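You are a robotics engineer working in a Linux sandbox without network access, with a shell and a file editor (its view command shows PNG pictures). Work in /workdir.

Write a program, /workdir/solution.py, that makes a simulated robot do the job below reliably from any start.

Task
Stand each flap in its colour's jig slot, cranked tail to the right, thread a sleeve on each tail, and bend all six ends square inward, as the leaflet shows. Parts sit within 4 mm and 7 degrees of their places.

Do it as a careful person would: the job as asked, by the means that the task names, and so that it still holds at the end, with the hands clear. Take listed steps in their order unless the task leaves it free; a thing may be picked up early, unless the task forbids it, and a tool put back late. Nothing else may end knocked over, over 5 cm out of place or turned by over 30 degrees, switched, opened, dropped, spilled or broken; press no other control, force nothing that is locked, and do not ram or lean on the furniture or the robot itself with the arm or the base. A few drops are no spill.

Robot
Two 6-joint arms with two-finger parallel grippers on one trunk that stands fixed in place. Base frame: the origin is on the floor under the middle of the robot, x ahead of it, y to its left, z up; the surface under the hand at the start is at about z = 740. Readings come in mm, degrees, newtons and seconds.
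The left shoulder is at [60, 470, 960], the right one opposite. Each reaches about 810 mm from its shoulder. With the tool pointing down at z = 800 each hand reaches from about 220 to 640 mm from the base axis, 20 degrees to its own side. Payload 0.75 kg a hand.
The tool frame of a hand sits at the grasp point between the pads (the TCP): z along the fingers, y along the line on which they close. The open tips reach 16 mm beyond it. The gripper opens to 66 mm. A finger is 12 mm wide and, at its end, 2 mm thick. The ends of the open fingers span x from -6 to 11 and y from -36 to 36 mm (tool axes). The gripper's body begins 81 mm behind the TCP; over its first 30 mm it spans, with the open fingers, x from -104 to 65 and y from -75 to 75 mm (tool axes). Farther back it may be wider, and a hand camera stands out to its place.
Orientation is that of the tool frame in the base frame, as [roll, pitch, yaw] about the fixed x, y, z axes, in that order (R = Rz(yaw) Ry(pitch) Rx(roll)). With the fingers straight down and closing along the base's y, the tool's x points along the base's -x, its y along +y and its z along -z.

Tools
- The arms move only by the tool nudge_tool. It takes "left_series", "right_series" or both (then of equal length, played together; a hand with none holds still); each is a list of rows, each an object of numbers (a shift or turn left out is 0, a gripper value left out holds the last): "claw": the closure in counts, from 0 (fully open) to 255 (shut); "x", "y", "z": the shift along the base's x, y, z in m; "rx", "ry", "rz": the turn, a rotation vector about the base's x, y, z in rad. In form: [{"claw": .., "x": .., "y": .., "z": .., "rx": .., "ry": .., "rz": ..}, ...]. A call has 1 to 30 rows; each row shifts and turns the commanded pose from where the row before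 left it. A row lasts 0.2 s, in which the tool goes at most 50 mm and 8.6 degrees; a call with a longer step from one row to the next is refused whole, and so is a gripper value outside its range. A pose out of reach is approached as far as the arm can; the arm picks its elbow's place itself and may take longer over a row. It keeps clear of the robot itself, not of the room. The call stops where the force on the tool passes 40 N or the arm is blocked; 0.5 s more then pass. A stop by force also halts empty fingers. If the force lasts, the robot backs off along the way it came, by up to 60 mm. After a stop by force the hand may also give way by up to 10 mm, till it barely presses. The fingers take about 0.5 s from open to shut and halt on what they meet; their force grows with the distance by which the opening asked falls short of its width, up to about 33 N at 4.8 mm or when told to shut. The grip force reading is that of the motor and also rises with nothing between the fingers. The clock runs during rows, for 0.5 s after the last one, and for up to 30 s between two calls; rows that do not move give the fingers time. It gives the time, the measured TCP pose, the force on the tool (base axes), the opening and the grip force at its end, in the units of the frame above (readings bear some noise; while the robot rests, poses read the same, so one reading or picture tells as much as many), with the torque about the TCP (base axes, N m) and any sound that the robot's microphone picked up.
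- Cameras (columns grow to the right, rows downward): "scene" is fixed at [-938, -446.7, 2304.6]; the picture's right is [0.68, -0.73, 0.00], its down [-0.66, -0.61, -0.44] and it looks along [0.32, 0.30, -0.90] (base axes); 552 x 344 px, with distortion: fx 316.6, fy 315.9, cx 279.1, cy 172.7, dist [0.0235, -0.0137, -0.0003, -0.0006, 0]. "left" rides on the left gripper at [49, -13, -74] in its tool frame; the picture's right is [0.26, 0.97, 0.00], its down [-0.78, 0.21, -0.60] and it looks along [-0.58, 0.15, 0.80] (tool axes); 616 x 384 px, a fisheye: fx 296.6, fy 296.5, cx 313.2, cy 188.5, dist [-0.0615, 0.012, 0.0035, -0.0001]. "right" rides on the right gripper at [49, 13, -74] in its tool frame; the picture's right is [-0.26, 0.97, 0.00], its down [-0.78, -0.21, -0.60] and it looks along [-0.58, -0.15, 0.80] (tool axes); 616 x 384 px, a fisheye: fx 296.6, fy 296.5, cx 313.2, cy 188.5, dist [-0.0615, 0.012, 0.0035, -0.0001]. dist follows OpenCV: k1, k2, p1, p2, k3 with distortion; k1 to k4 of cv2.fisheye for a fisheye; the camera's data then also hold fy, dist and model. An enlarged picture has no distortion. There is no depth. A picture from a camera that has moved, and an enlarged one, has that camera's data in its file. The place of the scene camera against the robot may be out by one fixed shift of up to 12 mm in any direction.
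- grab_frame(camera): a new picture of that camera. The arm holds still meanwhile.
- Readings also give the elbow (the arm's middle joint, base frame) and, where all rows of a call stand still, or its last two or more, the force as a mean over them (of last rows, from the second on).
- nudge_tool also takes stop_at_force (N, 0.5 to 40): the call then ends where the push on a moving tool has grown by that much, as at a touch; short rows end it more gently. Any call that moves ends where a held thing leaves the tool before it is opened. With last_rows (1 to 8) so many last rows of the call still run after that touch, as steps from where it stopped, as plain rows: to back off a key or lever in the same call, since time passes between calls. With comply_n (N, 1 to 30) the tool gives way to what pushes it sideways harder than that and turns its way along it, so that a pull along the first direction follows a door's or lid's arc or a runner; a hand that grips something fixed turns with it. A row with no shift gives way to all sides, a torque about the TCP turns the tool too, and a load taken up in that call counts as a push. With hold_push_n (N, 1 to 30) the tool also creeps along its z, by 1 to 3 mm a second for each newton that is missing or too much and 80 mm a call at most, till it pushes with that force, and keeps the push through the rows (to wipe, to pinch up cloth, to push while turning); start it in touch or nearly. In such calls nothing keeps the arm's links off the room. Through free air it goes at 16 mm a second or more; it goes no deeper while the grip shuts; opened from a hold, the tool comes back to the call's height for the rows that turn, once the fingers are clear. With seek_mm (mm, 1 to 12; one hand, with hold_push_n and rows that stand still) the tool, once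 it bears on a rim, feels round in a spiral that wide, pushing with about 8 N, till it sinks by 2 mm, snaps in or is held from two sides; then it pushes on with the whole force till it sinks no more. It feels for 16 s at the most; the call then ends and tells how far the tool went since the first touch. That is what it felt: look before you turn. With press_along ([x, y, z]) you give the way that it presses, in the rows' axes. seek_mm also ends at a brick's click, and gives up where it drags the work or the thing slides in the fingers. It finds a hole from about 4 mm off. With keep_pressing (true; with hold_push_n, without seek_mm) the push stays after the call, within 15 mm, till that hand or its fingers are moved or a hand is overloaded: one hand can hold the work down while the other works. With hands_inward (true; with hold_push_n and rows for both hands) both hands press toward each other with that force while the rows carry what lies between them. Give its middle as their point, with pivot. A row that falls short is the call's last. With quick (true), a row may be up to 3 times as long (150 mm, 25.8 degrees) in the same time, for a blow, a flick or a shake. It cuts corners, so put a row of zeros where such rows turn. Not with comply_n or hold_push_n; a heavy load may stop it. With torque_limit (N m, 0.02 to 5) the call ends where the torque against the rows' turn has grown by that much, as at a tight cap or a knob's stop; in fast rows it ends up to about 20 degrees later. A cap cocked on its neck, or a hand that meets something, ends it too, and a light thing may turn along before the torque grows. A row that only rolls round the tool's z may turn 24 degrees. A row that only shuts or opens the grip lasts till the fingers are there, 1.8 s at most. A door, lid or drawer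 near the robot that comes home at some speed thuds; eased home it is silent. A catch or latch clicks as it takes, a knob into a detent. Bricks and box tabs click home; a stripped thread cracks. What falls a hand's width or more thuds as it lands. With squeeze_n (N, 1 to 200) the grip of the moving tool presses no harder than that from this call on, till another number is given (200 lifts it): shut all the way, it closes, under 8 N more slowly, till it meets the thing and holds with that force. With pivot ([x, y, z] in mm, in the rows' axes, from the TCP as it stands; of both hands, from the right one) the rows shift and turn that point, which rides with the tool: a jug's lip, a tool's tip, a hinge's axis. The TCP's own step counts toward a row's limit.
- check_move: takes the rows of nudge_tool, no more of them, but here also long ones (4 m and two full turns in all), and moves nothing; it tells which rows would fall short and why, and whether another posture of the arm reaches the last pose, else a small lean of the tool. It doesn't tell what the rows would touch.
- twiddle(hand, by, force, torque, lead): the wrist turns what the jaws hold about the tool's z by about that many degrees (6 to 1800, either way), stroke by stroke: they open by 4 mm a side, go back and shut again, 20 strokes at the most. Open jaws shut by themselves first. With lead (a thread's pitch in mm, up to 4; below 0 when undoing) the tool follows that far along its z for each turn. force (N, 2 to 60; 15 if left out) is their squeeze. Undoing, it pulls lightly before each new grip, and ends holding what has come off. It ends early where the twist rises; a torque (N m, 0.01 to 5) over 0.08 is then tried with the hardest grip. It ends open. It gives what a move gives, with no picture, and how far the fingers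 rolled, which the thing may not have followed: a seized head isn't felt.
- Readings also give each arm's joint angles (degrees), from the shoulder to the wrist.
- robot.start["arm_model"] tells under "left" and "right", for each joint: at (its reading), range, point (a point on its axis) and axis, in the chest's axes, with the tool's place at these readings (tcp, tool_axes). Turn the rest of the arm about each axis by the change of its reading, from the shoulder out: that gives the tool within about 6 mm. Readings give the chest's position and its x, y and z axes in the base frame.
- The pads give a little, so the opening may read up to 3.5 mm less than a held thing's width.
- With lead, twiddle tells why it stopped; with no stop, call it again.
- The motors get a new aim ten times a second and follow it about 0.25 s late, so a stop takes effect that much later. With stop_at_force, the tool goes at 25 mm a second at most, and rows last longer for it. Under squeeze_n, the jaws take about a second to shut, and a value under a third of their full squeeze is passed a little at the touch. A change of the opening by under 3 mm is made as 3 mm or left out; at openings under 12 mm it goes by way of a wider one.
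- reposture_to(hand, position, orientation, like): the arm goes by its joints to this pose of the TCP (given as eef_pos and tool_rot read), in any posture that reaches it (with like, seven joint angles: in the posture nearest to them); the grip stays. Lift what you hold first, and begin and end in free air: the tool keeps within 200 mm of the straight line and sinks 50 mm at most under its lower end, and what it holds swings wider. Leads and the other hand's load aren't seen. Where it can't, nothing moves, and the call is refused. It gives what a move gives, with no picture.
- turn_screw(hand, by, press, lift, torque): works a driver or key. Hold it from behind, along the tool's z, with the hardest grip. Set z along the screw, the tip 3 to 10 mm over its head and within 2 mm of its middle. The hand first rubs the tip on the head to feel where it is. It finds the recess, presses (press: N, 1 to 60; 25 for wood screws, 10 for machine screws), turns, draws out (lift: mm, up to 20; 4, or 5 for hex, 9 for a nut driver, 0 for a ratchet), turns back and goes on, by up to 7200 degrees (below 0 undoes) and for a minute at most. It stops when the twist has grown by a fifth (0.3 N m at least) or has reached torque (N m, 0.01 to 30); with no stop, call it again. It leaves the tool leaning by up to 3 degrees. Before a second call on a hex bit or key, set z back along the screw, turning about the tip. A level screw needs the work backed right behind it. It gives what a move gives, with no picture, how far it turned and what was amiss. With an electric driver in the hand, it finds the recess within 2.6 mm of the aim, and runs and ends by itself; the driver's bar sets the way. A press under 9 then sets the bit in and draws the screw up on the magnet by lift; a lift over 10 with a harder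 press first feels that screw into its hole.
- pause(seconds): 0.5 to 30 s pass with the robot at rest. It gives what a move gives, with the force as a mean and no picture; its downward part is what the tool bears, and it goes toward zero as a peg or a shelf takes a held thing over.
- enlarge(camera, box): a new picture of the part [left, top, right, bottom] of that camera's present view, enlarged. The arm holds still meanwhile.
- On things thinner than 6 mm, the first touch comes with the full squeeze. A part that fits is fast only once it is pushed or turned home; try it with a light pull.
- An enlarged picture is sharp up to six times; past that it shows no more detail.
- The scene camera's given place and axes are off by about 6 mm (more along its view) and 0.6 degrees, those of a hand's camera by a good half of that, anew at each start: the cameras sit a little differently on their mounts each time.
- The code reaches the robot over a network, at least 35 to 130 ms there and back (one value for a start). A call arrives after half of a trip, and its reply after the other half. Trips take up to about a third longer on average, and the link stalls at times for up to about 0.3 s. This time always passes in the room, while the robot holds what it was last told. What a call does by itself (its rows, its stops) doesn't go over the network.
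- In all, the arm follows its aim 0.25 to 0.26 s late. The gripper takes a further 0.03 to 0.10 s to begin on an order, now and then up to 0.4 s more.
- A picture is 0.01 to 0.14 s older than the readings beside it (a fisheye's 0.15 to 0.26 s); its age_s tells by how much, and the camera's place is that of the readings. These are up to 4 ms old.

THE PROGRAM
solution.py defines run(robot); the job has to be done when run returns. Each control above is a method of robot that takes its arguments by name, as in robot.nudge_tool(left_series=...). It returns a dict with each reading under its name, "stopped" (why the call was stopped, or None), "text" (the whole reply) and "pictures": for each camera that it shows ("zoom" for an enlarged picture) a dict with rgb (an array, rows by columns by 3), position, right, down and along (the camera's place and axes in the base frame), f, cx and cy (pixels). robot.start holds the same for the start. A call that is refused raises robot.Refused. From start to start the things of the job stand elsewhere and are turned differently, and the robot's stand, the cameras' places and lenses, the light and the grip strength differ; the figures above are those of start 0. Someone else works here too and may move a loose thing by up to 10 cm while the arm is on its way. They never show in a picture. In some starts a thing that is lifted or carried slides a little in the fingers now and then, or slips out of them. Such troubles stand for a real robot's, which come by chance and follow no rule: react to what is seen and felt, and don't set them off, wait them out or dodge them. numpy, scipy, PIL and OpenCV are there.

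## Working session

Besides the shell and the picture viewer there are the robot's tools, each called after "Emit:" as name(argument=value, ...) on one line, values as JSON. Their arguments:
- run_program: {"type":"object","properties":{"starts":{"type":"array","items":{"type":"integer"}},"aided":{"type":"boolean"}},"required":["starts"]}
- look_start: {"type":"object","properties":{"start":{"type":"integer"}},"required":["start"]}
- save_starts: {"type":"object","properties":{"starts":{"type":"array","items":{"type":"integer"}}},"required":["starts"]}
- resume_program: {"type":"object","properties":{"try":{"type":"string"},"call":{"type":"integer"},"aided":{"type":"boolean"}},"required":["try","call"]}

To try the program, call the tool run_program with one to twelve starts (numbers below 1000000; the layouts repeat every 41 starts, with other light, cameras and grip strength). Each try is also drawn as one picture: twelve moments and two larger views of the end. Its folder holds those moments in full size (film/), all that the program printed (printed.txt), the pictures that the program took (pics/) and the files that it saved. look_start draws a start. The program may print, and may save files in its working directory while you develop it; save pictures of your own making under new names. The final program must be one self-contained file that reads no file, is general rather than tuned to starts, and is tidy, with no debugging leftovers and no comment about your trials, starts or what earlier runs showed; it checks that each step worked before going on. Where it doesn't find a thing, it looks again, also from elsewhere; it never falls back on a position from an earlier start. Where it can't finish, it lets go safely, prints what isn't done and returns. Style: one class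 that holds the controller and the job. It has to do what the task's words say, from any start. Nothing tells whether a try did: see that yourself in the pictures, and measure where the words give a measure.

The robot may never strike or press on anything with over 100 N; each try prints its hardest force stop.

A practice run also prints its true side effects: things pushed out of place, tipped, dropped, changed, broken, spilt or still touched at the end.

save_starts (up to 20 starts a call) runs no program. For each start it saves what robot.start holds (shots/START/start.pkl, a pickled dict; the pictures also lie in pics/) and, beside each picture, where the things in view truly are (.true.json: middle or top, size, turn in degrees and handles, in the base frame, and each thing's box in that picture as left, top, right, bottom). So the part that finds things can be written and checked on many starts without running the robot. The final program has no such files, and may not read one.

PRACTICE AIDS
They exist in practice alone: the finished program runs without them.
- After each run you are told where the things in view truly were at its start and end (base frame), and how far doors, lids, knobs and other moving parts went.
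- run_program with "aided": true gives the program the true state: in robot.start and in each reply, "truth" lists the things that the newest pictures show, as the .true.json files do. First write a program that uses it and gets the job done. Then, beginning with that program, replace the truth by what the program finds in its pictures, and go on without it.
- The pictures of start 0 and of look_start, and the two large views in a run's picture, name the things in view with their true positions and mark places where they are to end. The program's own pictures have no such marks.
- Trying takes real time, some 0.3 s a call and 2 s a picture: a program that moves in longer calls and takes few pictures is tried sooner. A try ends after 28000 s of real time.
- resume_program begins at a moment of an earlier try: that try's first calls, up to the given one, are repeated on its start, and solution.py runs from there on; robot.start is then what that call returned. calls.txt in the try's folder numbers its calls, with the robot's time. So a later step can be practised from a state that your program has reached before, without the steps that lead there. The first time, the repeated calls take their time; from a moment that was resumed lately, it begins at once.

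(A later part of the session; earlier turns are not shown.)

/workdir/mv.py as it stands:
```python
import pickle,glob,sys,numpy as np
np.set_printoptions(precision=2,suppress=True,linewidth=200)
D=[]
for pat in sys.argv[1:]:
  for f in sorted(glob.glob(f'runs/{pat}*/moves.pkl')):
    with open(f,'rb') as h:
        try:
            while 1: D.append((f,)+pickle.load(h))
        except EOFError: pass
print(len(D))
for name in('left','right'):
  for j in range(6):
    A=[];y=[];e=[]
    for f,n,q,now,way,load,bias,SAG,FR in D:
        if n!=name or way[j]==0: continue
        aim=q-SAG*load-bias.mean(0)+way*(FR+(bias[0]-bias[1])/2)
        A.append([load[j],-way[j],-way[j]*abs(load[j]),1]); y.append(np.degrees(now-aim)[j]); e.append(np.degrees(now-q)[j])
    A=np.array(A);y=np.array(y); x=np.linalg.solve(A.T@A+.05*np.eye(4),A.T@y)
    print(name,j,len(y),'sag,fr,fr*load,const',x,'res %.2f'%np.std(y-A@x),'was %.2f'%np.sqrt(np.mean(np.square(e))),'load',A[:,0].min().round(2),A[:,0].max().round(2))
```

Emit:
run_program(starts=[34,76,45,59,42,43,44,46])

```text
start 34: the program ran to its end; ended at 555 s after 376 calls; force stops 0; side effects: none; picture: runs/023_start34/film.png
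truly, at the start (base frame, mm): green leaf flap middle [435.0, -12.0, 820.0], turned 0.0 degrees; barrel sleeve middle [430.0, -610.0, 775.0], turned -90.0 degrees; white leaf flap middle [435.0, -77.0, 820.0], turned 0.0 degrees; barrel sleeve middle [430.0, -670.0, 775.0], turned -90.0 degrees; black leaf flap middle [435.0, 53.0, 820.0], turned 0.0 degrees; barrel sleeve middle [430.0, -730.0, 775.0], turned -90.0 degrees; black flap leg end middle [390.0, 55.0, 880.0], turned to -0.0 degrees (shut -110.0, open 110.0); green flap leg end middle [390.0, -10.0, 880.0], turned to -0.0 degrees (shut -110.0, open 110.0); black flap tail end middle [480.0, 56.0, 898.0], turned to 0.0 degrees (shut -110.0, open 110.0); green flap tail end middle [480.0, -9.0, 898.0], turned to 0.0 degrees (shut -110.0, open 110.0); white flap leg end middle [390.0, -75.0, 880.0], turned to 0.0 degrees (shut -110.0, open 110.0); flap jig middle [460.0, -340.0, 781.0], turned -90.0 degrees; flap work board middle [430.0, -340.0, 760.0], turned -90.0 degrees; flap batch leaflet middle [739.0, -382.0, 873.0], turned -82.0 degrees
truly, at the end (base frame, mm): green leaf flap middle [458.0, -214.0, 836.0], turned -90.0 degrees; barrel sleeve middle [457.0, -259.0, 872.0], turned -112.0 degrees; white leaf flap middle [458.0, -345.0, 836.0], turned -90.0 degrees; barrel sleeve middle [456.0, -390.0, 872.0], turned -114.0 degrees; black leaf flap middle [459.0, -474.0, 836.0], turned -91.0 degrees; barrel sleeve middle [458.0, -519.0, 872.0], turned -131.0 degrees; white flap tail end middle [454.0, -374.0, 897.0], turned to 91.5 degrees (shut -110.0, open 110.0); white flap leg end middle [455.0, -316.0, 879.0], turned to 92.1 degrees (shut -110.0, open 110.0); black flap leg end middle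 [458.0, -445.0, 880.0], turned to 91.5 degrees (shut -110.0, open 110.0); green flap leg end middle [457.0, -185.0, 880.0], turned to 90.4 degrees (shut -110.0, open 110.0); black flap tail end middle [457.0, -503.0, 897.0], turned to 92.1 degrees (shut -110.0, open 110.0); flap jig middle [460.0, -340.0, 781.0], turned -90.0 degrees; flap work board middle [430.0, -340.0, 760.0], turned -90.0 degrees
truly, parts that move: black flap leg end turns from -110 (shut) to 110 (open) degrees: -0 at the start, -0 to 91.5 on the way, 91.5 at the end; green flap leg end turns from -110 (shut) to 110 (open) degrees: -0 at the start, -0 to 90.4 on the way, 90.4 at the end; black flap tail end turns from -110 (shut) to 110 (open) degrees: 0 at the start, 0 to 92.1 on the way, 92.1 at the end; green flap tail end turns from -110 (shut) to 110 (open) degrees: 0 at the start, 0 to 90.6 on the way, 90.6 at the end; white flap leg end turns from -110 (shut) to 110 (open) degrees: 0 at the start, 0 to 92.1 on the way, 92.1 at the end; white flap tail end turns from -110 (shut) to 110 (open) degrees: -0 at the start, -0 to 91.5 on the way, 91.5 at the end

start 76: the program ran to its end; ended at 593 s after 406 calls; force stops 0; side effects: none; picture: runs/023_start76/film.png
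truly, at the start (base frame, mm): green leaf flap middle [535.0, 188.0, 820.0], turned 0.0 degrees; white leaf flap middle [535.0, 123.0, 820.0], turned 0.0 degrees; barrel sleeve middle [530.0, -470.0, 775.0], turned -90.0 degrees; black leaf flap middle [535.0, 253.0, 820.0], turned 0.0 degrees; barrel sleeve middle [530.0, -530.0, 775.0], turned -90.0 degrees; green flap leg end middle [490.0, 190.0, 880.0], turned to -0.0 degrees (shut -110.0, open 110.0); black flap leg end middle [490.0, 255.0, 880.0], turned to -0.0 degrees (shut -110.0, open 110.0); green flap tail end middle [580.0, 191.0, 898.0], turned to 0.0 degrees (shut -110.0, open 110.0); black flap tail end middle [580.0, 256.0, 898.0], turned to 0.0 degrees (shut -110.0, open 110.0); white flap tail end middle [580.0, 126.0, 898.0], turned to -0.0 degrees (shut -110.0, open 110.0); flap work board middle [530.0, -140.0, 760.0], turned -90.0 degrees; flap jig middle [560.0, -140.0, 781.0], turned -90.0 degrees
truly, at the end (base frame, mm): green leaf flap middle [558.0, -14.0, 836.0], turned -90.0 degrees; white leaf flap middle [558.0, -144.0, 836.0], turned -90.0 degrees; barrel sleeve middle [558.0, -189.0, 872.0], turned -129.0 degrees; black leaf flap middle [559.0, -275.0, 836.0], turned -90.0 degrees; barrel sleeve middle [558.0, -320.0, 872.0], turned -134.0 degrees; black flap tail end middle [558.0, -304.0, 898.0], turned to 89.8 degrees (shut -110.0, open 110.0); black flap leg end middle [558.0, -246.0, 880.0], turned to 91.5 degrees (shut -110.0, open 110.0); white flap tail end middle [557.0, -173.0, 898.0], turned to 89.8 degrees (shut -110.0, open 110.0); green flap tail end middle [556.0, -43.0, 898.0], turned to 89.6 degrees (shut -110.0, open 110.0); flap jig middle [560.0, -140.0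, 781.0], turned -90.0 degrees; flap work board middle [530.0, -140.0, 760.0], turned -90.0 degrees; green flap leg end middle [557.0, 15.0, 880.0], turned to 89.5 degrees (shut -110.0, open 110.0)
truly, parts that move: green flap leg end turns from -110 (shut) to 110 (open) degrees: -0 at the start, -0 to 89.5 on the way, 89.5 at the end; black flap leg end turns from -110 (shut) to 110 (open) degrees: -0 at the start, -0 to 91.5 on the way, 91.5 at the end; green flap tail end turns from -110 (shut) to 110 (open) degrees: 0 at the start, 0 to 89.6 on the way, 89.6 at the end; black flap tail end turns from -110 (shut) to 110 (open) degrees: 0 at the start, 0 to 89.8 on the way, 89.8 at the end; white flap tail end turns from -110 (shut) to 110 (open) degrees: -0 at the start, -0 to 89.8 on the way, 89.8 at the end; white flap leg end turns from -110 (shut) to 110 (open) degrees: 0 at the start, 0 to 89.6 on the way, 89.6 at the end
TROUBLE c161 p67 stand_flap>pick_flap: a flap is not where it was

start 45: the program ran to its end; ended at 586 s after 413 calls; force stops 0; side effects: none; picture: runs/023_start45/film.png
truly, at the start (base frame, mm): green leaf flap middle [435.0, 38.0, 820.0], turned 0.0 degrees; barrel sleeve middle [430.0, -560.0, 775.0], turned -90.0 degrees; white leaf flap middle [435.0, -27.0, 820.0], turned 0.0 degrees; barrel sleeve middle [430.0, -620.0, 775.0], turned -90.0 degrees; black leaf flap middle [435.0, 103.0, 820.0], turned 0.0 degrees; barrel sleeve middle [430.0, -680.0, 775.0], turned -90.0 degrees; black flap leg end middle [390.0, 106.0, 880.0], turned to -0.0 degrees (shut -110.0, open 110.0); green flap leg end middle [390.0, 41.0, 880.0], turned to -0.0 degrees (shut -110.0, open 110.0); white flap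 leg end middle [390.0, -24.0, 880.0], turned to 0.0 degrees (shut -110.0, open 110.0); black flap tail end middle [480.0, 106.0, 898.0], turned to 0.0 degrees (shut -110.0, open 110.0); green flap tail end middle [480.0, 41.0, 898.0], turned to 0.0 degrees (shut -110.0, open 110.0); flap jig middle [460.0, -290.0, 781.0], turned -90.0 degrees; flap work board middle [430.0, -290.0, 760.0], turned -90.0 degrees
truly, at the end (base frame, mm): green leaf flap middle [458.0, -165.0, 836.0], turned -90.0 degrees; barrel sleeve middle [456.0, -210.0, 872.0], turned -115.0 degrees; white leaf flap middle [461.0, -295.0, 836.0], turned -90.0 degrees; barrel sleeve middle [462.0, -339.0, 872.0], turned -128.0 degrees; black leaf flap middle [458.0, -424.0, 836.0], turned -90.0 degrees; barrel sleeve middle [456.0, -469.0, 872.0], turned -133.0 degrees; white flap tail end middle [463.0, -323.0, 898.0], turned to 90.3 degrees (shut -110.0, open 110.0); black flap leg end middle [456.0, -395.0, 880.0], turned to 90.9 degrees (shut -110.0, open 110.0); black flap tail end middle [455.0, -453.0, 897.0], turned to 92.5 degrees (shut -110.0, open 110.0); green flap tail end middle [454.0, -194.0, 898.0], turned to 88.6 degrees (shut -110.0, open 110.0); green flap leg end middle [455.0, -136.0, 879.0], turned to 91.9 degrees (shut -110.0, open 110.0); flap jig middle [460.0, -290.0, 781.0], turned -90.0 degrees; flap work board middle [430.0, -290.0, 760.0], turned -90.0 degrees
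truly, parts that move: black flap leg end turns from -110 (shut) to 110 (open) degrees: -0 at the start, -1.5 to 90.9 on the way, 90.9 at the end; green flap leg end turns from -110 (shut) to 110 (open) degrees: -0 at the start, -0 to 91.9 on the way, 91.9 at the end; white flap leg end turns from -110 (shut) to 110 (open) degrees: 0 at the start, 0 to 94 on the way, 91.4 at the end; black flap tail end turns from -110 (shut) to 110 (open) degrees: 0 at the start, 0 to 92.5 on the way, 92.5 at the end; green flap tail end turns from -110 (shut) to 110 (open) degrees: 0 at the start, 0 to 88.6 on the way, 88.6 at the end; white flap tail end turns from -110 (shut) to 110 (open) degrees: -0 at the start, -0 to 90.3 on the way, 90.3 at the end
TROUBLE c396 p159 bend_end: the fingers missed an end

start 59: the program ran to its end; ended at 534 s after 368 calls; force stops 0; side effects: none; picture: runs/023_start59/film.png
truly, at the start (base frame, mm): green leaf flap middle [485.0, 88.0, 820.0], turned 0.0 degrees; barrel sleeve middle [480.0, -510.0, 775.0], turned -90.0 degrees; white leaf flap middle [485.0, 23.0, 820.0], turned 0.0 degrees; barrel sleeve middle [480.0, -570.0, 775.0], turned -90.0 degrees; black leaf flap middle [485.0, 153.0, 820.0], turned 0.0 degrees; barrel sleeve middle [480.0, -630.0, 775.0], turned -90.0 degrees; black flap leg end middle [440.0, 156.0, 880.0], turned to -0.0 degrees (shut -110.0, open 110.0); green flap leg end middle [440.0, 91.0, 880.0], turned to -0.0 degrees (shut -110.0, open 110.0); flap jig middle [510.0, -240.0, 781.0], turned -90.0 degrees; flap work board middle [480.0, -240.0, 760.0], turned -90.0 degrees
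truly, at the end (base frame, mm): green leaf flap middle [513.0, -114.0, 836.0], turned -90.0 degrees; white leaf flap middle [513.0, -244.0, 836.0], turned -90.0 degrees; barrel sleeve middle [514.0, -289.0, 872.0], turned -136.0 degrees; black leaf flap middle [512.0, -374.0, 836.0], turned -90.0 degrees; barrel sleeve middle [514.0, -419.0, 872.0], turned -135.0 degrees; white flap tail end middle [516.0, -273.0, 898.0], turned to 90.3 degrees (shut -110.0, open 110.0); black flap tail end middle [515.0, -403.0, 898.0], turned to 90.9 degrees (shut -110.0, open 110.0); black flap leg end middle [514.0, -345.0, 879.0], turned to 91.7 degrees (shut -110.0, open 110.0); flap jig middle [510.0, -240.0, 781.0], turned -90.0 degrees; green flap leg end middle [515.0, -85.0, 879.0], turned to 91.6 degrees (shut -110.0, open 110.0); flap work board middle [480.0, -240.0, 760.0], turned -90.0 degrees
truly, parts that move: black flap leg end turns from -110 (shut) to 110 (open) degrees: -0 at the start, -0 to 91.7 on the way, 91.7 at the end; green flap leg end turns from -110 (shut) to 110 (open) degrees: -0 at the start, -0 to 91.6 on the way, 91.6 at the end; white flap tail end turns from -110 (shut) to 110 (open) degrees: -0 at the start, -0 to 90.3 on the way, 90.3 at the end; white flap leg end turns from -110 (shut) to 110 (open) degrees: 0 at the start, 0 to 91.2 on the way, 91.2 at the end; black flap tail end turns from -110 (shut) to 110 (open) degrees: 0 at the start, 0 to 90.9 on the way, 90.9 at the end; green flap tail end turns from -110 (shut) to 110 (open) degrees: 0 at the start, 0 to 89.9 on the way, 89.9 at the end

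start 42: the program ran to its end; ended at 559 s after 390 calls; force stops 0; side effects: none; picture: runs/023_start42/film.png
truly, at the start (base frame, mm): green leaf flap middle [435.0, 138.0, 820.0], turned 0.0 degrees; barrel sleeve middle [430.0, -460.0, 775.0], turned -90.0 degrees; white leaf flap middle [435.0, 73.0, 820.0], turned 0.0 degrees; barrel sleeve middle [430.0, -520.0, 775.0], turned -90.0 degrees; black leaf flap middle [435.0, 203.0, 820.0], turned 0.0 degrees; barrel sleeve middle [430.0, -580.0, 775.0], turned -90.0 degrees; black flap leg end middle [390.0, 205.0, 880.0], turned to -0.0 degrees (shut -110.0, open 110.0); green flap leg end middle [390.0, 140.0, 880.0], turned to -0.0 degrees (shut -110.0, open 110.0); white flap leg end middle [390.0, 75.0, 880.0], turned to 0.0 degrees (shut -110.0, open 110.0); flap jig middle [460.0, -190.0, 781.0], turned -90.0 degrees; flap work board middle [430.0, -190.0, 760.0], turned -90.0 degrees
truly, at the end (base frame, mm): green leaf flap middle [458.0, -64.0, 836.0], turned -90.0 degrees; barrel sleeve middle [456.0, -109.0, 872.0], turned -120.0 degrees; white leaf flap middle [459.0, -194.0, 836.0], turned -90.0 degrees; barrel sleeve middle [459.0, -239.0, 872.0], turned -122.0 degrees; black leaf flap middle [462.0, -324.0, 836.0], turned -90.0 degrees; barrel sleeve middle [464.0, -369.0, 872.0], turned -135.0 degrees; black flap tail end middle [466.0, -353.0, 897.0], turned to 91.8 degrees (shut -110.0, open 110.0); black flap leg end middle [465.0, -295.0, 879.0], turned to 92.5 degrees (shut -110.0, open 110.0); white flap leg end middle [459.0, -165.0, 880.0], turned to 91.2 degrees (shut -110.0, open 110.0); green flap tail end middle [456.0, -93.0, 898.0], turned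 to 89.3 degrees (shut -110.0, open 110.0); flap jig middle [460.0, -190.0, 781.0], turned -90.0 degrees; flap work board middle [430.0, -190.0, 760.0], turned -90.0 degrees; green flap leg end middle [456.0, -35.0, 880.0], turned to 91.1 degrees (shut -110.0, open 110.0)
truly, parts that move: black flap leg end turns from -110 (shut) to 110 (open) degrees: -0 at the start, -0 to 92.5 on the way, 92.5 at the end; green flap leg end turns from -110 (shut) to 110 (open) degrees: -0 at the start, -0 to 91.1 on the way, 91.1 at the end; white flap leg end turns from -110 (shut) to 110 (open) degrees: 0 at the start, 0 to 91.2 on the way, 91.2 at the end; black flap tail end turns from -110 (shut) to 110 (open) degrees: 0 at the start, 0 to 91.8 on the way, 91.8 at the end; green flap tail end turns from -110 (shut) to 110 (open) degrees: 0 at the start, 0 to 89.3 on the way, 89.3 at the end; white flap tail end turns from -110 (shut) to 110 (open) degrees: -0 at the start, -0 to 90.4 on the way, 90.4 at the end

start 43: the program ran to its end; ended at 612 s after 440 calls; force stops 0; side effects: none; picture: runs/023_start43/film.png
truly, at the start (base frame, mm): green leaf flap middle [485.0, 138.0, 820.0], turned 0.0 degrees; white leaf flap middle [485.0, 73.0, 820.0], turned 0.0 degrees; black leaf flap middle [485.0, 203.0, 820.0], turned 0.0 degrees; green flap tail end middle [530.0, 141.0, 898.0], turned to 0.0 degrees (shut -110.0, open 110.0); green cloth middle [693.0, -812.0, 759.0], its own corners [[791.0, -892.0, 741.0], [701.0, -753.0, 744.0], [735.0, -721.0, 758.0], [561.0, -914.0, 741.0]], 31% lying open
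truly, at the end (base frame, mm): green leaf flap middle [508.0, -64.0, 836.0], turned -90.0 degrees; barrel sleeve middle [506.0, -109.0, 872.0], turned -121.0 degrees; white leaf flap middle [513.0, -195.0, 837.0], turned -90.0 degrees; barrel sleeve middle [515.0, -241.0, 871.0], turned -132.0 degrees; black leaf flap middle [513.0, -324.0, 836.0], turned -90.0 degrees; barrel sleeve middle [514.0, -369.0, 872.0], turned -146.0 degrees; black flap tail end middle [516.0, -353.0, 898.0], turned to 90.4 degrees (shut -110.0, open 110.0); black flap leg end middle [515.0, -295.0, 879.0], turned to 91.6 degrees (shut -110.0, open 110.0); green flap tail end middle [504.0, -93.0, 898.0], turned to 90.5 degrees (shut -110.0, open 110.0); flap jig middle [510.0, -190.0, 781.0], turned -90.0 degrees; flap work board middle [480.0, -190.0, 760.0], turned -90.0 degrees; green flap leg end middle [505.0, -35.0, 880.0], turned to 88.9 degrees (shut -110.0, open 110.0)
truly, parts that move: green flap tail end turns from -110 (shut) to 110 (open) degrees: 0 at the start, 0 to 90.5 on the way, 90.5 at the end; black flap leg end turns from -110 (shut) to 110 (open) degrees: -0 at the start, -0 to 91.6 on the way, 91.6 at the end; green flap leg end turns from -110 (shut) to 110 (open) degrees: -0 at the start, -0 to 88.9 on the way, 88.9 at the end; black flap tail end turns from -110 (shut) to 110 (open) degrees: 0 at the start, 0 to 90.4 on the way, 90.4 at the end; white flap leg end turns from -110 (shut) to 110 (open) degrees: 0 at the start, 0 to 89.9 on the way, 89.9 at the end; white flap tail end turns from -110 (shut) to 110 (open) degrees: -0 at the start, -0 to 90.6 on the way, 90.6 at the end
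TROUBLE c92 p38 stand_flap: a flap does not sit in its slot
TROUBLE c317 p134 thread_sleeve>see_held_sleeve: the sleeve in the hand is not to be seen
TROUBLE c319 p135 thread_sleeve>see_held_sleeve: the sleeve in the hand is not to be seen

start 44: the program ran to its end; ended at 546 s after 381 calls; force stops 0; side effects: none; picture: runs/023_start44/film.png
truly, at the start (base frame, mm): green leaf flap middle [435.0, 88.0, 820.0], turned 0.0 degrees; barrel sleeve middle [430.0, -510.0, 775.0], turned -90.0 degrees; white leaf flap middle [435.0, 23.0, 820.0], turned 0.0 degrees; barrel sleeve middle [430.0, -570.0, 775.0], turned -90.0 degrees; black leaf flap middle [435.0, 153.0, 820.0], turned 0.0 degrees; barrel sleeve middle [430.0, -630.0, 775.0], turned -90.0 degrees; green flap leg end middle [390.0, 90.0, 880.0], turned to -0.0 degrees (shut -110.0, open 110.0); black flap leg end middle [390.0, 155.0, 880.0], turned to -0.0 degrees (shut -110.0, open 110.0); white flap leg end middle [390.0, 25.0, 880.0], turned to 0.0 degrees (shut -110.0, open 110.0); flap jig middle [460.0, -240.0, 781.0], turned -90.0 degrees; flap work board middle [430.0, -240.0, 760.0], turned -90.0 degrees
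truly, at the end (base frame, mm): green leaf flap middle [458.0, -114.0, 836.0], turned -90.0 degrees; barrel sleeve middle [456.0, -159.0, 872.0], turned -120.0 degrees; white leaf flap middle [458.0, -245.0, 836.0], turned -90.0 degrees; barrel sleeve middle [455.0, -290.0, 872.0], turned -131.0 degrees; black leaf flap middle [462.0, -374.0, 836.0], turned -90.0 degrees; barrel sleeve middle [464.0, -419.0, 872.0], turned -134.0 degrees; black flap tail end middle [466.0, -403.0, 897.0], turned to 91.3 degrees (shut -110.0, open 110.0); black flap leg end middle [465.0, -345.0, 880.0], turned to 90.9 degrees (shut -110.0, open 110.0); green flap tail end middle [454.0, -143.0, 898.0], turned to 90.8 degrees (shut -110.0, open 110.0); flap jig middle [460.0, -240.0, 781.0], turned -90.0 degrees; green flap leg end middle [455.0, -85.0, 879.0], turned to 92.0 degrees (shut -110.0, open 110.0); flap work board middle [430.0, -240.0, 760.0], turned -90.0 degrees
truly, parts that move: green flap leg end turns from -110 (shut) to 110 (open) degrees: -0 at the start, -0 to 92 on the way, 92 at the end; black flap leg end turns from -110 (shut) to 110 (open) degrees: -0 at the start, -0 to 90.9 on the way, 90.9 at the end; white flap leg end turns from -110 (shut) to 110 (open) degrees: 0 at the start, 0 to 92.4 on the way, 91 at the end; black flap tail end turns from -110 (shut) to 110 (open) degrees: 0 at the start, 0 to 91.3 on the way, 91.3 at the end; green flap tail end turns from -110 (shut) to 110 (open) degrees: 0 at the start, 0 to 90.8 on the way, 90.8 at the end; white flap tail end turns from -110 (shut) to 110 (open) degrees: -0 at the start, -0 to 90.3 on the way, 90.3 at the end

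start 46: the program ran to its end; ended at 591 s after 402 calls; force stops 0; side effects: none; picture: runs/023_start46/film.png
truly, at the start (base frame, mm): green leaf flap middle [435.0, 88.0, 820.0], turned 0.0 degrees; white leaf flap middle [435.0, 23.0, 820.0], turned 0.0 degrees; black leaf flap middle [435.0, 153.0, 820.0], turned 0.0 degrees; black flap leg end middle [390.0, 155.0, 880.0], turned to -0.0 degrees (shut -110.0, open 110.0); white flap leg end middle [390.0, 25.0, 880.0], turned to 0.0 degrees (shut -110.0, open 110.0); black flap tail end middle [480.0, 156.0, 898.0], turned to 0.0 degrees (shut -110.0, open 110.0); green flap tail end middle [480.0, 91.0, 898.0], turned to 0.0 degrees (shut -110.0, open 110.0); flap jig middle [460.0, -240.0, 781.0], turned -90.0 degrees; flap work board middle [430.0, -240.0, 760.0], turned -90.0 degrees
truly, at the end (base frame, mm): green leaf flap middle [458.0, -114.0, 836.0], turned -90.0 degrees; barrel sleeve middle [457.0, -159.0, 872.0], turned -133.0 degrees; white leaf flap middle [462.0, -245.0, 836.0], turned -90.0 degrees; barrel sleeve middle [464.0, -290.0, 872.0], turned -130.0 degrees; black leaf flap middle [459.0, -374.0, 836.0], turned -90.0 degrees; barrel sleeve middle [459.0, -419.0, 872.0], turned -134.0 degrees; black flap tail end middle [459.0, -403.0, 898.0], turned to 91.3 degrees (shut -110.0, open 110.0); white flap tail end middle [466.0, -274.0, 898.0], turned to 90.5 degrees (shut -110.0, open 110.0); black flap leg end middle [459.0, -345.0, 879.0], turned to 91.9 degrees (shut -110.0, open 110.0); white flap leg end middle [465.0, -216.0, 880.0], turned to 90.6 degrees (shut -110.0, open 110.0); green flap tail end middle [456.0, -143.0, 898.0], turned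 to 88.8 degrees (shut -110.0, open 110.0); flap jig middle [460.0, -240.0, 781.0], turned -90.0 degrees; green flap leg end middle [457.0, -85.0, 880.0], turned to 89.9 degrees (shut -110.0, open 110.0); flap work board middle [430.0, -240.0, 760.0], turned -90.0 degrees
truly, parts that move: black flap leg end turns from -110 (shut) to 110 (open) degrees: -0 at the start, -0 to 91.9 on the way, 91.9 at the end; white flap leg end turns from -110 (shut) to 110 (open) degrees: 0 at the start, 0 to 90.6 on the way, 90.6 at the end; black flap tail end turns from -110 (shut) to 110 (open) degrees: 0 at the start, 0 to 91.3 on the way, 91.3 at the end; green flap tail end turns from -110 (shut) to 110 (open) degrees: 0 at the start, 0 to 88.8 on the way, 88.8 at the end; green flap leg end turns from -110 (shut) to 110 (open) degrees: -0 at the start, -0 to 89.9 on the way, 89.9 at the end; white flap tail end turns from -110 (shut) to 110 (open) degrees: -0 at the start, -0 to 90.5 on the way, 90.5 at the end
TROUBLE c345 p146 bend_end: the fingers missed an end
```

View /workdir/start0/pics/000_right.png

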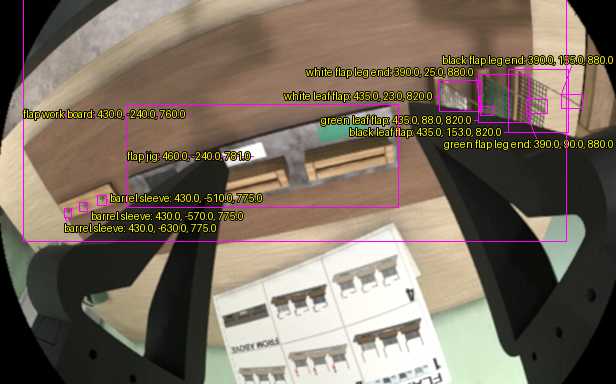

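```bash
cd /workdir && for r in 76 45 43 46; do echo == $r; grep -B7 "^TROUBLE" runs/023_start$r/log.txt | grep -v "^grip.*-> [1-9][0-9]" | cut -c1-200; done
```

```text
== 76
  fit p64 see_flap<pick_flap share 0.58 n 165 chi 2 x [-2.3  -0.39 -0.06  1.75 -0.15 -0.26 -0.03  0.09] sd [0.68 0.38 0.46 0.18 0.26 0.19 0.5  0.48] 0.1s
  fit p64 see_flap<pick_flap share 0.61 n 172 chi 6 x [-2.15 -1.51  0.06 -0.89  0.68 -1.3  -0.09  0.06] sd [0.7  0.45 0.46 0.24 0.35 0.17 0.48 0.48] 0.0s
  fit p64 see_flap<pick_flap share 0.70 n 165 chi 12 x [-3.59 -2.07 -0.04  1.74 -1.34 -1.46  0.02 -0.06] sd [0.79 0.42 0.46 0.2  0.3  0.17 0.49 0.49] 0.1s
move c159 t227 left pick_flap at [-92.4 394.5 102.8] err [ 0.3  1.5 -0.8] q [ 40.  12. 123. -76.  25. 100.] dq [-0.31 -0.03  0.23 -0.43 -0.38  0.25] F [0.3, -0.3, -0.9] w 33.8
  fit p65 fit_furniture<orient share 0.92 n 230 chi 0 x [ 0.02  0.03  0.22 -0.02  0.02  0.13] sd [0.34 0.39 0.29 0.1  0.08 0.12] 0.0s
  fit p66 see_flap<pick_flap share 0.44 n 165 chi 4 x [-0.11  0.48  0.24 -0.48 -0.14  0.33  0.   -0.01] sd [0.79 0.22 0.44 0.14 0.35 0.12 0.5  0.5 ] 0.0s
TROUBLE c161 p67 stand_flap>pick_flap: a flap is not where it was
== 45
CHECKPOINT bent11 call 390
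move c392 t552 right bend_end at [-53.4 -84.5 127.8] err [-0.5 -0.   0.3] q [ 43.  30. 155.  50. -97.   5.] dq [-0.07  0.31  0.1  -0.22 -0.6  -0.12] F [-0.6, 1.0, 3.9] w 49.6
  fit p158 see_flap<bend_end share 0.83 n 155 chi 1 x [-0.28  0.66  0.68 -0.06  0.07 -0.6   0.58 -0.23] sd [0.31 0.76 0.09 0.33 0.15 0.46 0.6  0.63] 0.1s
move c395 t556 right bend_end at [  3.1 -92.8 130.7] err [ 0.3 -1.6 -0.2] q [ 32.  29. 147.  40. -91.  -1.] dq [-0.2   0.33 -0.08  0.04 -0.48 -0.08] F [-0.2, -1.4, 1.5] w 19.6
grip c396 right 0 -> 0.0 30.4 [0.4, -1.0, -0.7]
TROUBLE c396 p159 bend_end: the fingers missed an end
== 43
WATCH [0.1 0.7 0.3 0.7 0.2 0.1] in slot [ 1.3 -0.2 21.9 -0.6 -0.2 -0.3]
move c88 t124 right insert_flap at [ -0.6 103.4  54.4] err [-0.1  2.5  1.7] q [  27.   43.   81.   62.   46. -101.] dq [ 0.24 -0.07 -0.13  0.18 -0.16  0.27] F [0.2, 0.4, 0.2] w 0.7
  fit p36 see_flap<watch_held_flap share 0.72 n 169 chi 0 x [0.71 0.12 0.27 0.25 0.35 0.19 0.01 0.01] sd [1.02 0.64 0.48 0.23 0.28 0.16 0.46 0.45] 0.1s
WATCH [0.7 0.1 0.3 0.3 0.3 0.2] in slot [-1.9  0.1  2.   0.3  0.5  0. ]
move c91 t128 right insert_flap at [ -1.9  53.5 101. ] err [-0.6  2.  -0.3] q [  21.   34.   87.   60.   52. -101.] dq [ 0.18  0.14 -0.06  0.32 -0.05 -0.33] F [1.1, 0.7, 0.1] w 29.7
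  fit p37 see_flap<inspect_flap share 0.79 n 167 chi 2 x [-1.45  0.57 -1.43  0.55  0.17  0.13  0.67  0.07] sd [0.95 0.63 0.55 0.2  0.24 0.15 1.03 0.8 ] 0.1s
TROUBLE c92 p38 stand_flap: a flap does not sit in its slot
--
  fit p132 fit_sleeve<see_sleeve share 0.87 n 154 chi 0 x [ 0.54 -0.21 -0.35 -0.03 -0.06 -0.  ] sd [0.18 0.17 0.21 0.2  0.19 0.29] 0.0s
move c314 t415 right pick_sleeve at [ -29.8 -388.8    4.9] err [-1.6  0.3  0.1] q [ -29.   31.  107.   44.   45. -114.] dq [-0.05 -0.19  0.34 -0.02 -0.07 -0.07] F [-1.2, 1.2, -0.4] w 29.9
grip c315 right 0 -> 7.8 33.3 [-1.9, 1.3, 1.7]
move c316 t418 right pick_sleeve at [ -27.2 -391.9   47.7] err [ 1.3 -1.7  1. ] q [ -29.   25.  106.   41.   49. -108.] dq [ 0.01 -0.13 -0.12 -0.2  -0.32  0.13] F [0.1, 0.4, 0.1] w 7.8
  fit p133 fit_sleeve<see_sleeve share 0.27 n 150 chi 0 x [ 0.05 -0.04 -0.41  0.29 -0.55  0.07] sd [0.16 0.16 0.16 0.32 0.34 0.92] 0.0s
  fit p133 fit_sleeve<see_sleeve share 0.31 n 144 chi 1 x [ 0.19  0.64 -0.21 -1.56  1.14 -0.09] sd [0.27 0.26 0.23 0.39 0.39 0.87] 0.0s
  fit p133 fit_sleeve<see_sleeve share 0.31 n 147 chi 1 x [ 0.17  0.71 -0.28 -1.89  1.1   0.02] sd [0.21 0.21 0.19 0.4  0.35 0.91] 0.0s
TROUBLE c317 p134 thread_sleeve>see_held_sleeve: the sleeve in the hand is not to be seen
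move c318 t420 right withdraw at [ -27.  -393.3  108.5] err [ 0.1 -1.4  0.7] q [ -29.   18.  104.   36.   57. -101.] dq [-0.02 -0.17 -0.   -0.29 -0.23  0.53] F [1.8, -0.9, 0.2] w 7.8
  fit p134 fit_sleeve<see_sleeve share 0.30 n 150 chi 2 x [-0.01  0.62 -0.24 -2.11  1.91  0.02] sd [0.32 0.3  0.26 0.43 0.45 0.94] 0.0s
  fit p134 fit_sleeve<see_sleeve share 0.30 n 144 chi 1 x [-0.12  0.33 -0.03 -2.13  1.33 -0.  ] sd [0.27 0.25 0.22 0.36 0.38 0.86] 0.0s
  fit p134 fit_sleeve<see_sleeve share 0.31 n 147 chi 2 x [-0.05  0.5  -0.12 -2.2   1.41 -0.01] sd [0.25 0.24 0.21 0.36 0.37 0.91] 0.0s
TROUBLE c319 p135 thread_sleeve>see_held_sleeve: the sleeve in the hand is not to be seen
== 46
CHECKPOINT bent01 call 339
move c341 t482 right bend_end at [ -44.5 -182.2  149.5] err [ 0.6 -1.9  0.7] q [ 20.  17. 161.  18. -86.  -4.] dq [-0.21  0.12 -0.08  0.19 -0.32  0.08] F [-0.2, -1.2, -0.5] w 49.7
  fit p145 see_flap<bend_end share 0.80 n 93 chi 1 x [ 0.37  0.21 -0.18 -0.39 -0.21  0.38 -0.84 -0.44] sd [0.44 1.71 0.18 0.86 0.22 0.63 0.68 0.69] 0.0s
move c344 t486 right bend_end at [  11.1 -179.9  146.5] err [-0.3  0.5 -1.2] q [ 14.  19. 151.  12. -77.  -6.] dq [-0.03  0.2   0.04 -0.23 -0.11 -0.38] F [-0.4, 0.6, -1.3] w 19.7
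grip c345 right 0 -> 0.1 27.6 [0.1, 0.0, 0.0]
TROUBLE c345 p146 bend_end: the fingers missed an end
```

```bash
cd /workdir && python - <<'E'
import cv2,glob,numpy as np
fs=['023_start76/o/064_0','023_start76/o/066_0','023_start43/o/133_0','023_start43/o/037_0','023_start45/o/158_0','023_start46/o/145_0']
ims=[cv2.resize(cv2.imread(f'runs/{f}.jpg'),(520,520),interpolation=cv2.INTER_AREA) for f in fs]
cv2.imwrite('v.png',np.vstack([np.hstack(ims[:3]),np.hstack(ims[3:])]))
E
grep -A12 "^TROUBLE c319" runs/023_start43/log.txt | cut -c1-190;  grep -A6 "^TROUBLE c345" runs/023_start46/log.txt | cut -c1-190;  grep -A6 "^TROUBLE c396" runs/023_start45/log.txt | cut -c1-190; grep STATE runs/023_start46/log.txt | tail -7
```

```text
TROUBLE c319 p135 thread_sleeve>see_held_sleeve: the sleeve in the hand is not to be seen
move c320 t423 right withdraw at [ -27.1 -393.9  170. ] err [-0.  -0.6  1.6] q [-29.  13.  98.  33.  65. -94.] dq [ 0.02 -0.24 -0.03 -0.21 -0.05  0.39] F [-1.1, 0.4, -0.4] w 7.8
  fit p135 fit_sleeve<see_sleeve share 0.33 n 150 chi 3 x [ 0.03  0.63 -0.5  -3.34  2.93  0.07] sd [0.25 0.24 0.22 0.47 0.46 0.93] 0.0s
  fit p135 fit_sleeve<see_sleeve share 0.43 n 144 chi 4 x [ 0.43  0.75 -1.03 -5.45  4.06  0.05] sd [0.24 0.21 0.21 0.32 0.31 0.83] 0.0s
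  fit p135 fit_sleeve<see_sleeve share 0.46 n 147 chi 5 x [ 0.69  1.07 -1.37 -5.79  4.56 -0.05] sd [0.19 0.17 0.17 0.27 0.27 0.88] 0.0s
move c322 t426 right thread_sleeve at [ -32.3 -186.1  241.7] err [ 0.9  1.6 -0.7] q [ 12. -10. 115.   3.  37.  -2.] dq [ 0.32  0.33 -0.28 -0.43  0.1   0.68] F [-0.9, 1.0, -0.9] w 7.8
  fit p136 fit_furniture<orient share 0.94 n 32 chi 0 x [-0.08 -0.01  0.07 -0.1   0.08 -0.11] sd [0.88 0.91 0.78 0.13 0.22 0.16] 0.0s
  fit p137 see_flap<see_tail share 0.82 n 38 chi 1 x [-0.27 -0.02 -0.   -0.04  0.15 -0.02 -0.34  0.  ] sd [0.48 0.53 0.3  0.3  0.22 0.5  0.35 0.5 ] 0.1s
  fit p138 fit_sleeve<see_sleeve share 0.68 n 146 chi 2 x [ 0.22 -0.16 -0.22 -0.79 -0.51 -0.01] sd [0.11 0.11 0.08 0.2  0.2  0.84] 0.0s
  fit p138 fit_sleeve<see_sleeve share 0.69 n 142 chi 2 x [ 0.17 -0.26 -0.17 -0.91 -0.62 -0.06] sd [0.12 0.12 0.08 0.18 0.21 0.81] 0.0s
  fit p138 fit_sleeve<see_sleeve share 0.64 n 142 chi 1 x [ 0.14 -0.19 -0.2  -0.78 -0.35  0.  ] sd [0.11 0.11 0.08 0.2  0.2  0.83] 0.0s
move c326 t429 right thread_sleeve at [   0.6 -180.2  174.8] err [-0.8 -0.3 -1.4] q [ 12.   1. 116.   3.  25.   0.] dq [ 0.1   0.13 -0.09 -0.6   0.43  0.79] F [-1.2, 1.2, -0.5] w 7.8
  fit p139 fit_furniture<orient share 0.95 n 27 chi 1 x [-0.03  0.04  0.15 -0.16  0.06 -0.06] sd [0.9  0.89 0.78 0.16 0.23 0.15] 0.0s
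TROUBLE c345 p146 bend_end: the fingers missed an end
grip c346 right 20 -> 20.1 0.0 [0.5, -0.2, -0.5]
move c347 t491 right withdraw at [ -32.9 -182.9  147.4] err [ 0.7 -1.6 -0.8] q [ 17.  17. 159.  15. -83.  -4.] dq [-0.21 -0.05 -0.1   0.11  0.38  0.18] F [-0.8, -0.3, -2.1] w 20.1
grip c348 right 50 -> 50.1 0.2 [0.2, 0.9, -1.6]
move c349 t494 right bend_end at [ -42.9 -182.4  150.3] err [ 0.7 -1.6  1.2] q [ 19.  17. 161.  17. -85.  -4.] dq [-0.29 -0.06 -0.08 -0.01 -0.13 -0.07] F [-0.3, -1.2, 0.4] w 50.1
  fit p146 see_flap<bend_end share 0.79 n 90 chi 0 x [ 0.17 -0.01 -0.01 -0.54 -0.12  0.11 -0.02 -0.13] sd [0.46 1.76 0.18 0.88 0.22 0.59 0.65 0.68] 0.0s
grip c351 right 20 -> 20.1 0.1 [0.5, 1.8, 0.7]
TROUBLE c396 p159 bend_end: the fingers missed an end
grip c397 right 20 -> 20.0 0.2 [-0.4, -0.2, -1.6]
move c398 t560 right withdraw at [-39.6 -85.8 128.5] err [ 1.1 -0.5  0.8] q [ 40.  30. 153.  48. -95.   3.] dq [-0.51  0.08 -0.02 -0.68 -0.35  0.04] F [0.7, 0.2, -0.9] w 20.0
grip c399 right 50 -> 50.0 0.0 [0.2, 0.4, -1.0]
move c400 t563 right bend_end at [-50.8 -81.  128. ] err [ 0.9  2.8 -0.3] q [ 44.  30. 154.  51. -96.   5.] dq [ 0.09  0.09 -0.25 -0.4   0.07  0.12] F [-0.7, 0.7, 0.1] w 50.0
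  fit p159 see_flap<bend_end share 0.82 n 156 chi 0 x [ 0.07  0.33 -0.2   0.09 -0.04 -0.12  0.23 -1.36] sd [0.35 0.81 0.09 0.34 0.16 0.47 0.59 0.66] 0.0s
grip c402 right 20 -> 20.0 0.1 [-0.3, -0.1, 3.1]
STATE [-0.  -0.5 -0.4 -2.7  0.1  0.5] [88.8 -0.2] [-0.1  0.1 -0.  -0.5 -0.   0.1] [ 0.  -0.2] [ 0.3  0.2 -0.1 -1.1  0.  -0. ] [0.3 0.5]
STATE [-0.  -0.5 -0.4 -2.7  0.1  0.5] [88.8 -0.2] [ 0.4 -0.2 -0.8 -1.7 -0.   0.1] [90.3 -0.2] [ 0.3  0.2 -0.1 -1.1  0.  -0. ] [0.3 0.5]
STATE [-0.  -0.5 -0.4 -2.7  0.1  0.5] [88.8 -0.2] [ 0.4 -0.2 -0.8 -1.7 -0.   0.1] [90.3 -0.2] [-0.2 -0.3 -0.6 -3.   0.1  0.4] [91.2 -0.2]
STATE [-0.3  0.3 -0.1  2.  -0.1 -0.5] [89.4 90.1] [ 0.4 -0.2 -0.8 -1.7 -0.   0.1] [90.3 -0.2] [-0.2 -0.3 -0.6 -3.   0.1  0.4] [91.2 -0.2]
STATE [-0.3  0.3 -0.1  2.  -0.1 -0.5] [89.4 90.1] [ 0.1 -1.4  0.3 -2.6 -0.1  0.5] [89.9 90.8] [-0.2 -0.3 -0.6 -3.   0.1  0.4] [91.2 -0.2]
STATE [-0.3  0.3 -0.1  2.  -0.1 -0.5] [89.4 90.1] [ 0.1 -1.4  0.3 -2.6 -0.1  0.5] [89.9 90.8] [-0.4 -0.5  0.5  0.7 -0.1 -0.1] [91.  92.4]
STATE [-0.3  0.3 -0.1  2.  -0.1 -0.5] [89.4 90.1] [ 0.1 -1.4  0.3 -2.6 -0.1  0.5] [89.9 90.8] [-0.4 -0.5  0.5  0.7 -0.1 -0.1] [91.  92.4]
```

View /workdir/v.png

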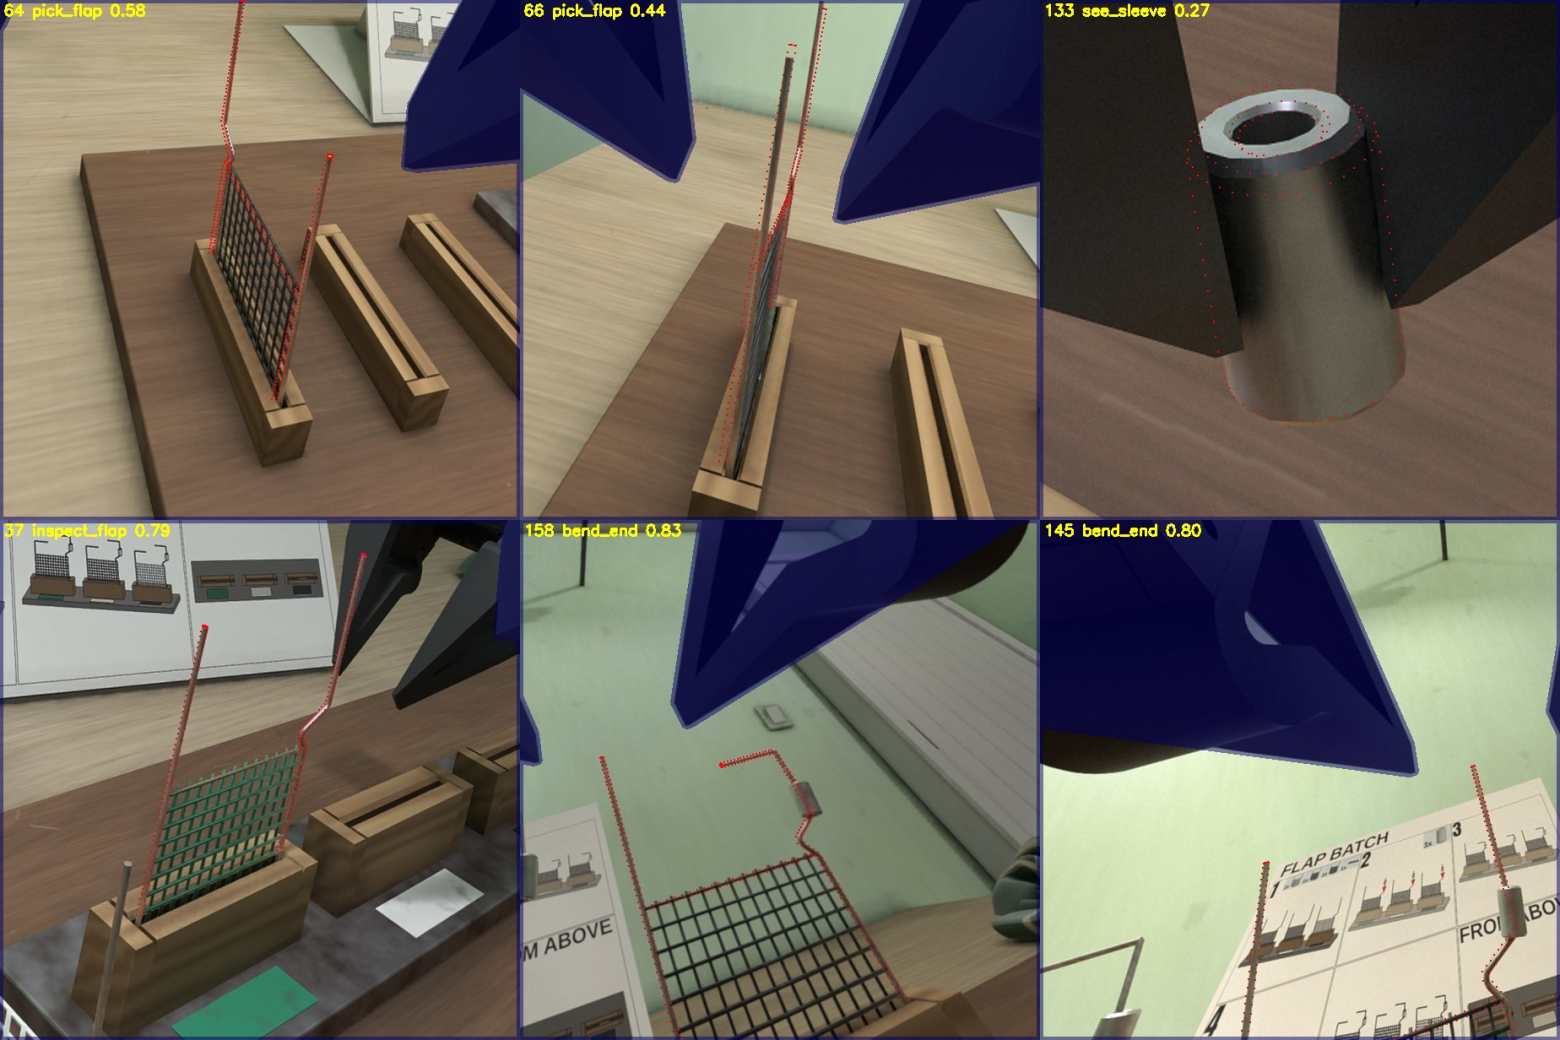

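```bash
cd /workdir && cat > st.py <<'E'
import sys,glob,re,numpy as np
np.set_printoptions(precision=1,suppress=True,linewidth=220)
def vec(s): return np.array(s.split(),float)
for f in sorted(sum([glob.glob(f'runs/{p}*/log.txt') for p in sys.argv[1:]],[])):
    L=open(f).read().split('\n'); out=[f.split('/')[1]]
    ho=[];prev=''
    for l in L:
        if 'see_flap<hand_over' in l and 'right travel' not in prev and prev.startswith('move') and ' n 2' in l and 'hand_over at' in prev: pass
        prev=l
    h=[vec(re.search(r' x \[(.*?)\]',l).group(1)) for l in L if 'see_flap<hand_over' in l]
    out.append('ho n%d max %s'%(len(h),np.abs(h).max(0)[[0,2,4]] if h else ''))
    w=np.array([vec(re.search(r'\[(.*?)\]',l).group(1)) for l in L if l.startswith('WATCH')])
    if len(w): out.append('watch n%d max %s'%(len(w),np.abs(w).max(0)[[0,1,2,4]]))
    p=[vec(re.search(r'at \[(.*?)\]',L[i-1]).group(1))[:2].round().astype(int).tolist() for i,l in enumerate(L) if l.startswith('grip') and ' 0 -> ' in l and 'pick_sleeve' in L[i-1]]
    out.append(str(p)); out.append('dips %d'%sum(l.startswith('DIP') for l in L))
    out.append('bends %d'%sum(l.startswith('grip') and ' 0 -> ' in l and 'bend_end' in L[i-1] for i,l in enumerate(L)))
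    out.append('stops %d'%sum(l.startswith('STOPPED') for l in L))
    print(*out)
E
python st.py 023; python mv.py 023 | tail -12
```

```text
023_start34 ho n9 max [3.  0.9 0.9] watch n9 max [4.2 0.7 2.9 4.8] [[-29, -268], [-28, -330], [-28, -390]] dips 6 bends 6 stops 0
023_start42 ho n9 max [1.9 2.3 2.4] watch n9 max [1.6 0.8 1.1 2.6] [[-29, -270], [-30, -329], [-29, -390]] dips 6 bends 7 stops 0
023_start43 ho n9 max [2.5 0.8 1.3] watch n12 max [3.9 1.  1.7 0.9] [[-28, -269], [-28, -330], [-30, -389]] dips 7 bends 7 stops 0
023_start44 ho n9 max [4.5 1.3 2.7] watch n9 max [1.6 0.7 1.3 0.8] [[-30, -268], [-28, -330], [-28, -389]] dips 6 bends 7 stops 0
023_start45 ho n9 max [4.2 1.3 1.2] watch n9 max [3.5 0.5 0.7 1.8] [[-30, -270], [-30, -331], [-30, -391]] dips 7 bends 9 stops 0
023_start46 ho n9 max [4.5 1.2 1.7] watch n9 max [1.  0.5 6.2 0.8] [[-29, -269], [-29, -329], [-30, -389]] dips 7 bends 7 stops 0
023_start59 ho n9 max [4.6 0.9 1.5] watch n9 max [1.5 0.8 1.7 0.9] [[-30, -270], [-28, -330], [-28, -388]] dips 6 bends 6 stops 0
023_start76 ho n9 max [3.6 2.3 0.9] watch n11 max [6.5 1.2 4.6 6.6] [[-30, -270], [-28, -329], [-29, -388]] dips 7 bends 6 stops 0
left 0 208 sag,fr,fr*load,const [0.   0.3  0.   0.01] res 0.18 was 0.18 load 0.0 0.0
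left 1 235 sag,fr,fr*load,const [ 0.16  0.02  0.1  -0.02] res 0.21 was 0.21 load 2.47 9.43
left 2 235 sag,fr,fr*load,const [0.16 0.27 0.05 0.06] res 0.28 was 0.28 load 2.45 4.31
left 3 235 sag,fr,fr*load,const [ 0.49  0.18 -0.08  0.  ] res 0.29 was 0.30 load -0.48 0.56
left 4 233 sag,fr,fr*load,const [ 0.37  0.16  0.02 -0.02] res 0.22 was 0.22 load -0.42 0.59
left 5 234 sag,fr,fr*load,const [0.16 0.24 0.03 0.02] res 0.34 was 0.35 load -0.01 0.01
right 0 691 sag,fr,fr*load,const [ 0.    0.25  0.   -0.02] res 0.21 was 0.20 load 0.0 0.0
right 1 835 sag,fr,fr*load,const [0.15 0.15 0.08 0.03] res 0.20 was 0.20 load 1.72 9.52
right 2 791 sag,fr,fr*load,const [ 0.15  0.26  0.05 -0.01] res 0.26 was 0.25 load -0.02 4.33
right 3 916 sag,fr,fr*load,const [ 0.61  0.17  0.   -0.04] res 0.26 was 0.26 load -0.56 0.61
right 4 903 sag,fr,fr*load,const [ 0.33  0.29 -0.35  0.04] res 0.26 was 0.24 load -0.46 0.75
right 5 782 sag,fr,fr*load,const [-1.18  0.31  1.75  0.03] res 0.31 was 0.31 load -0.07 0.07
```

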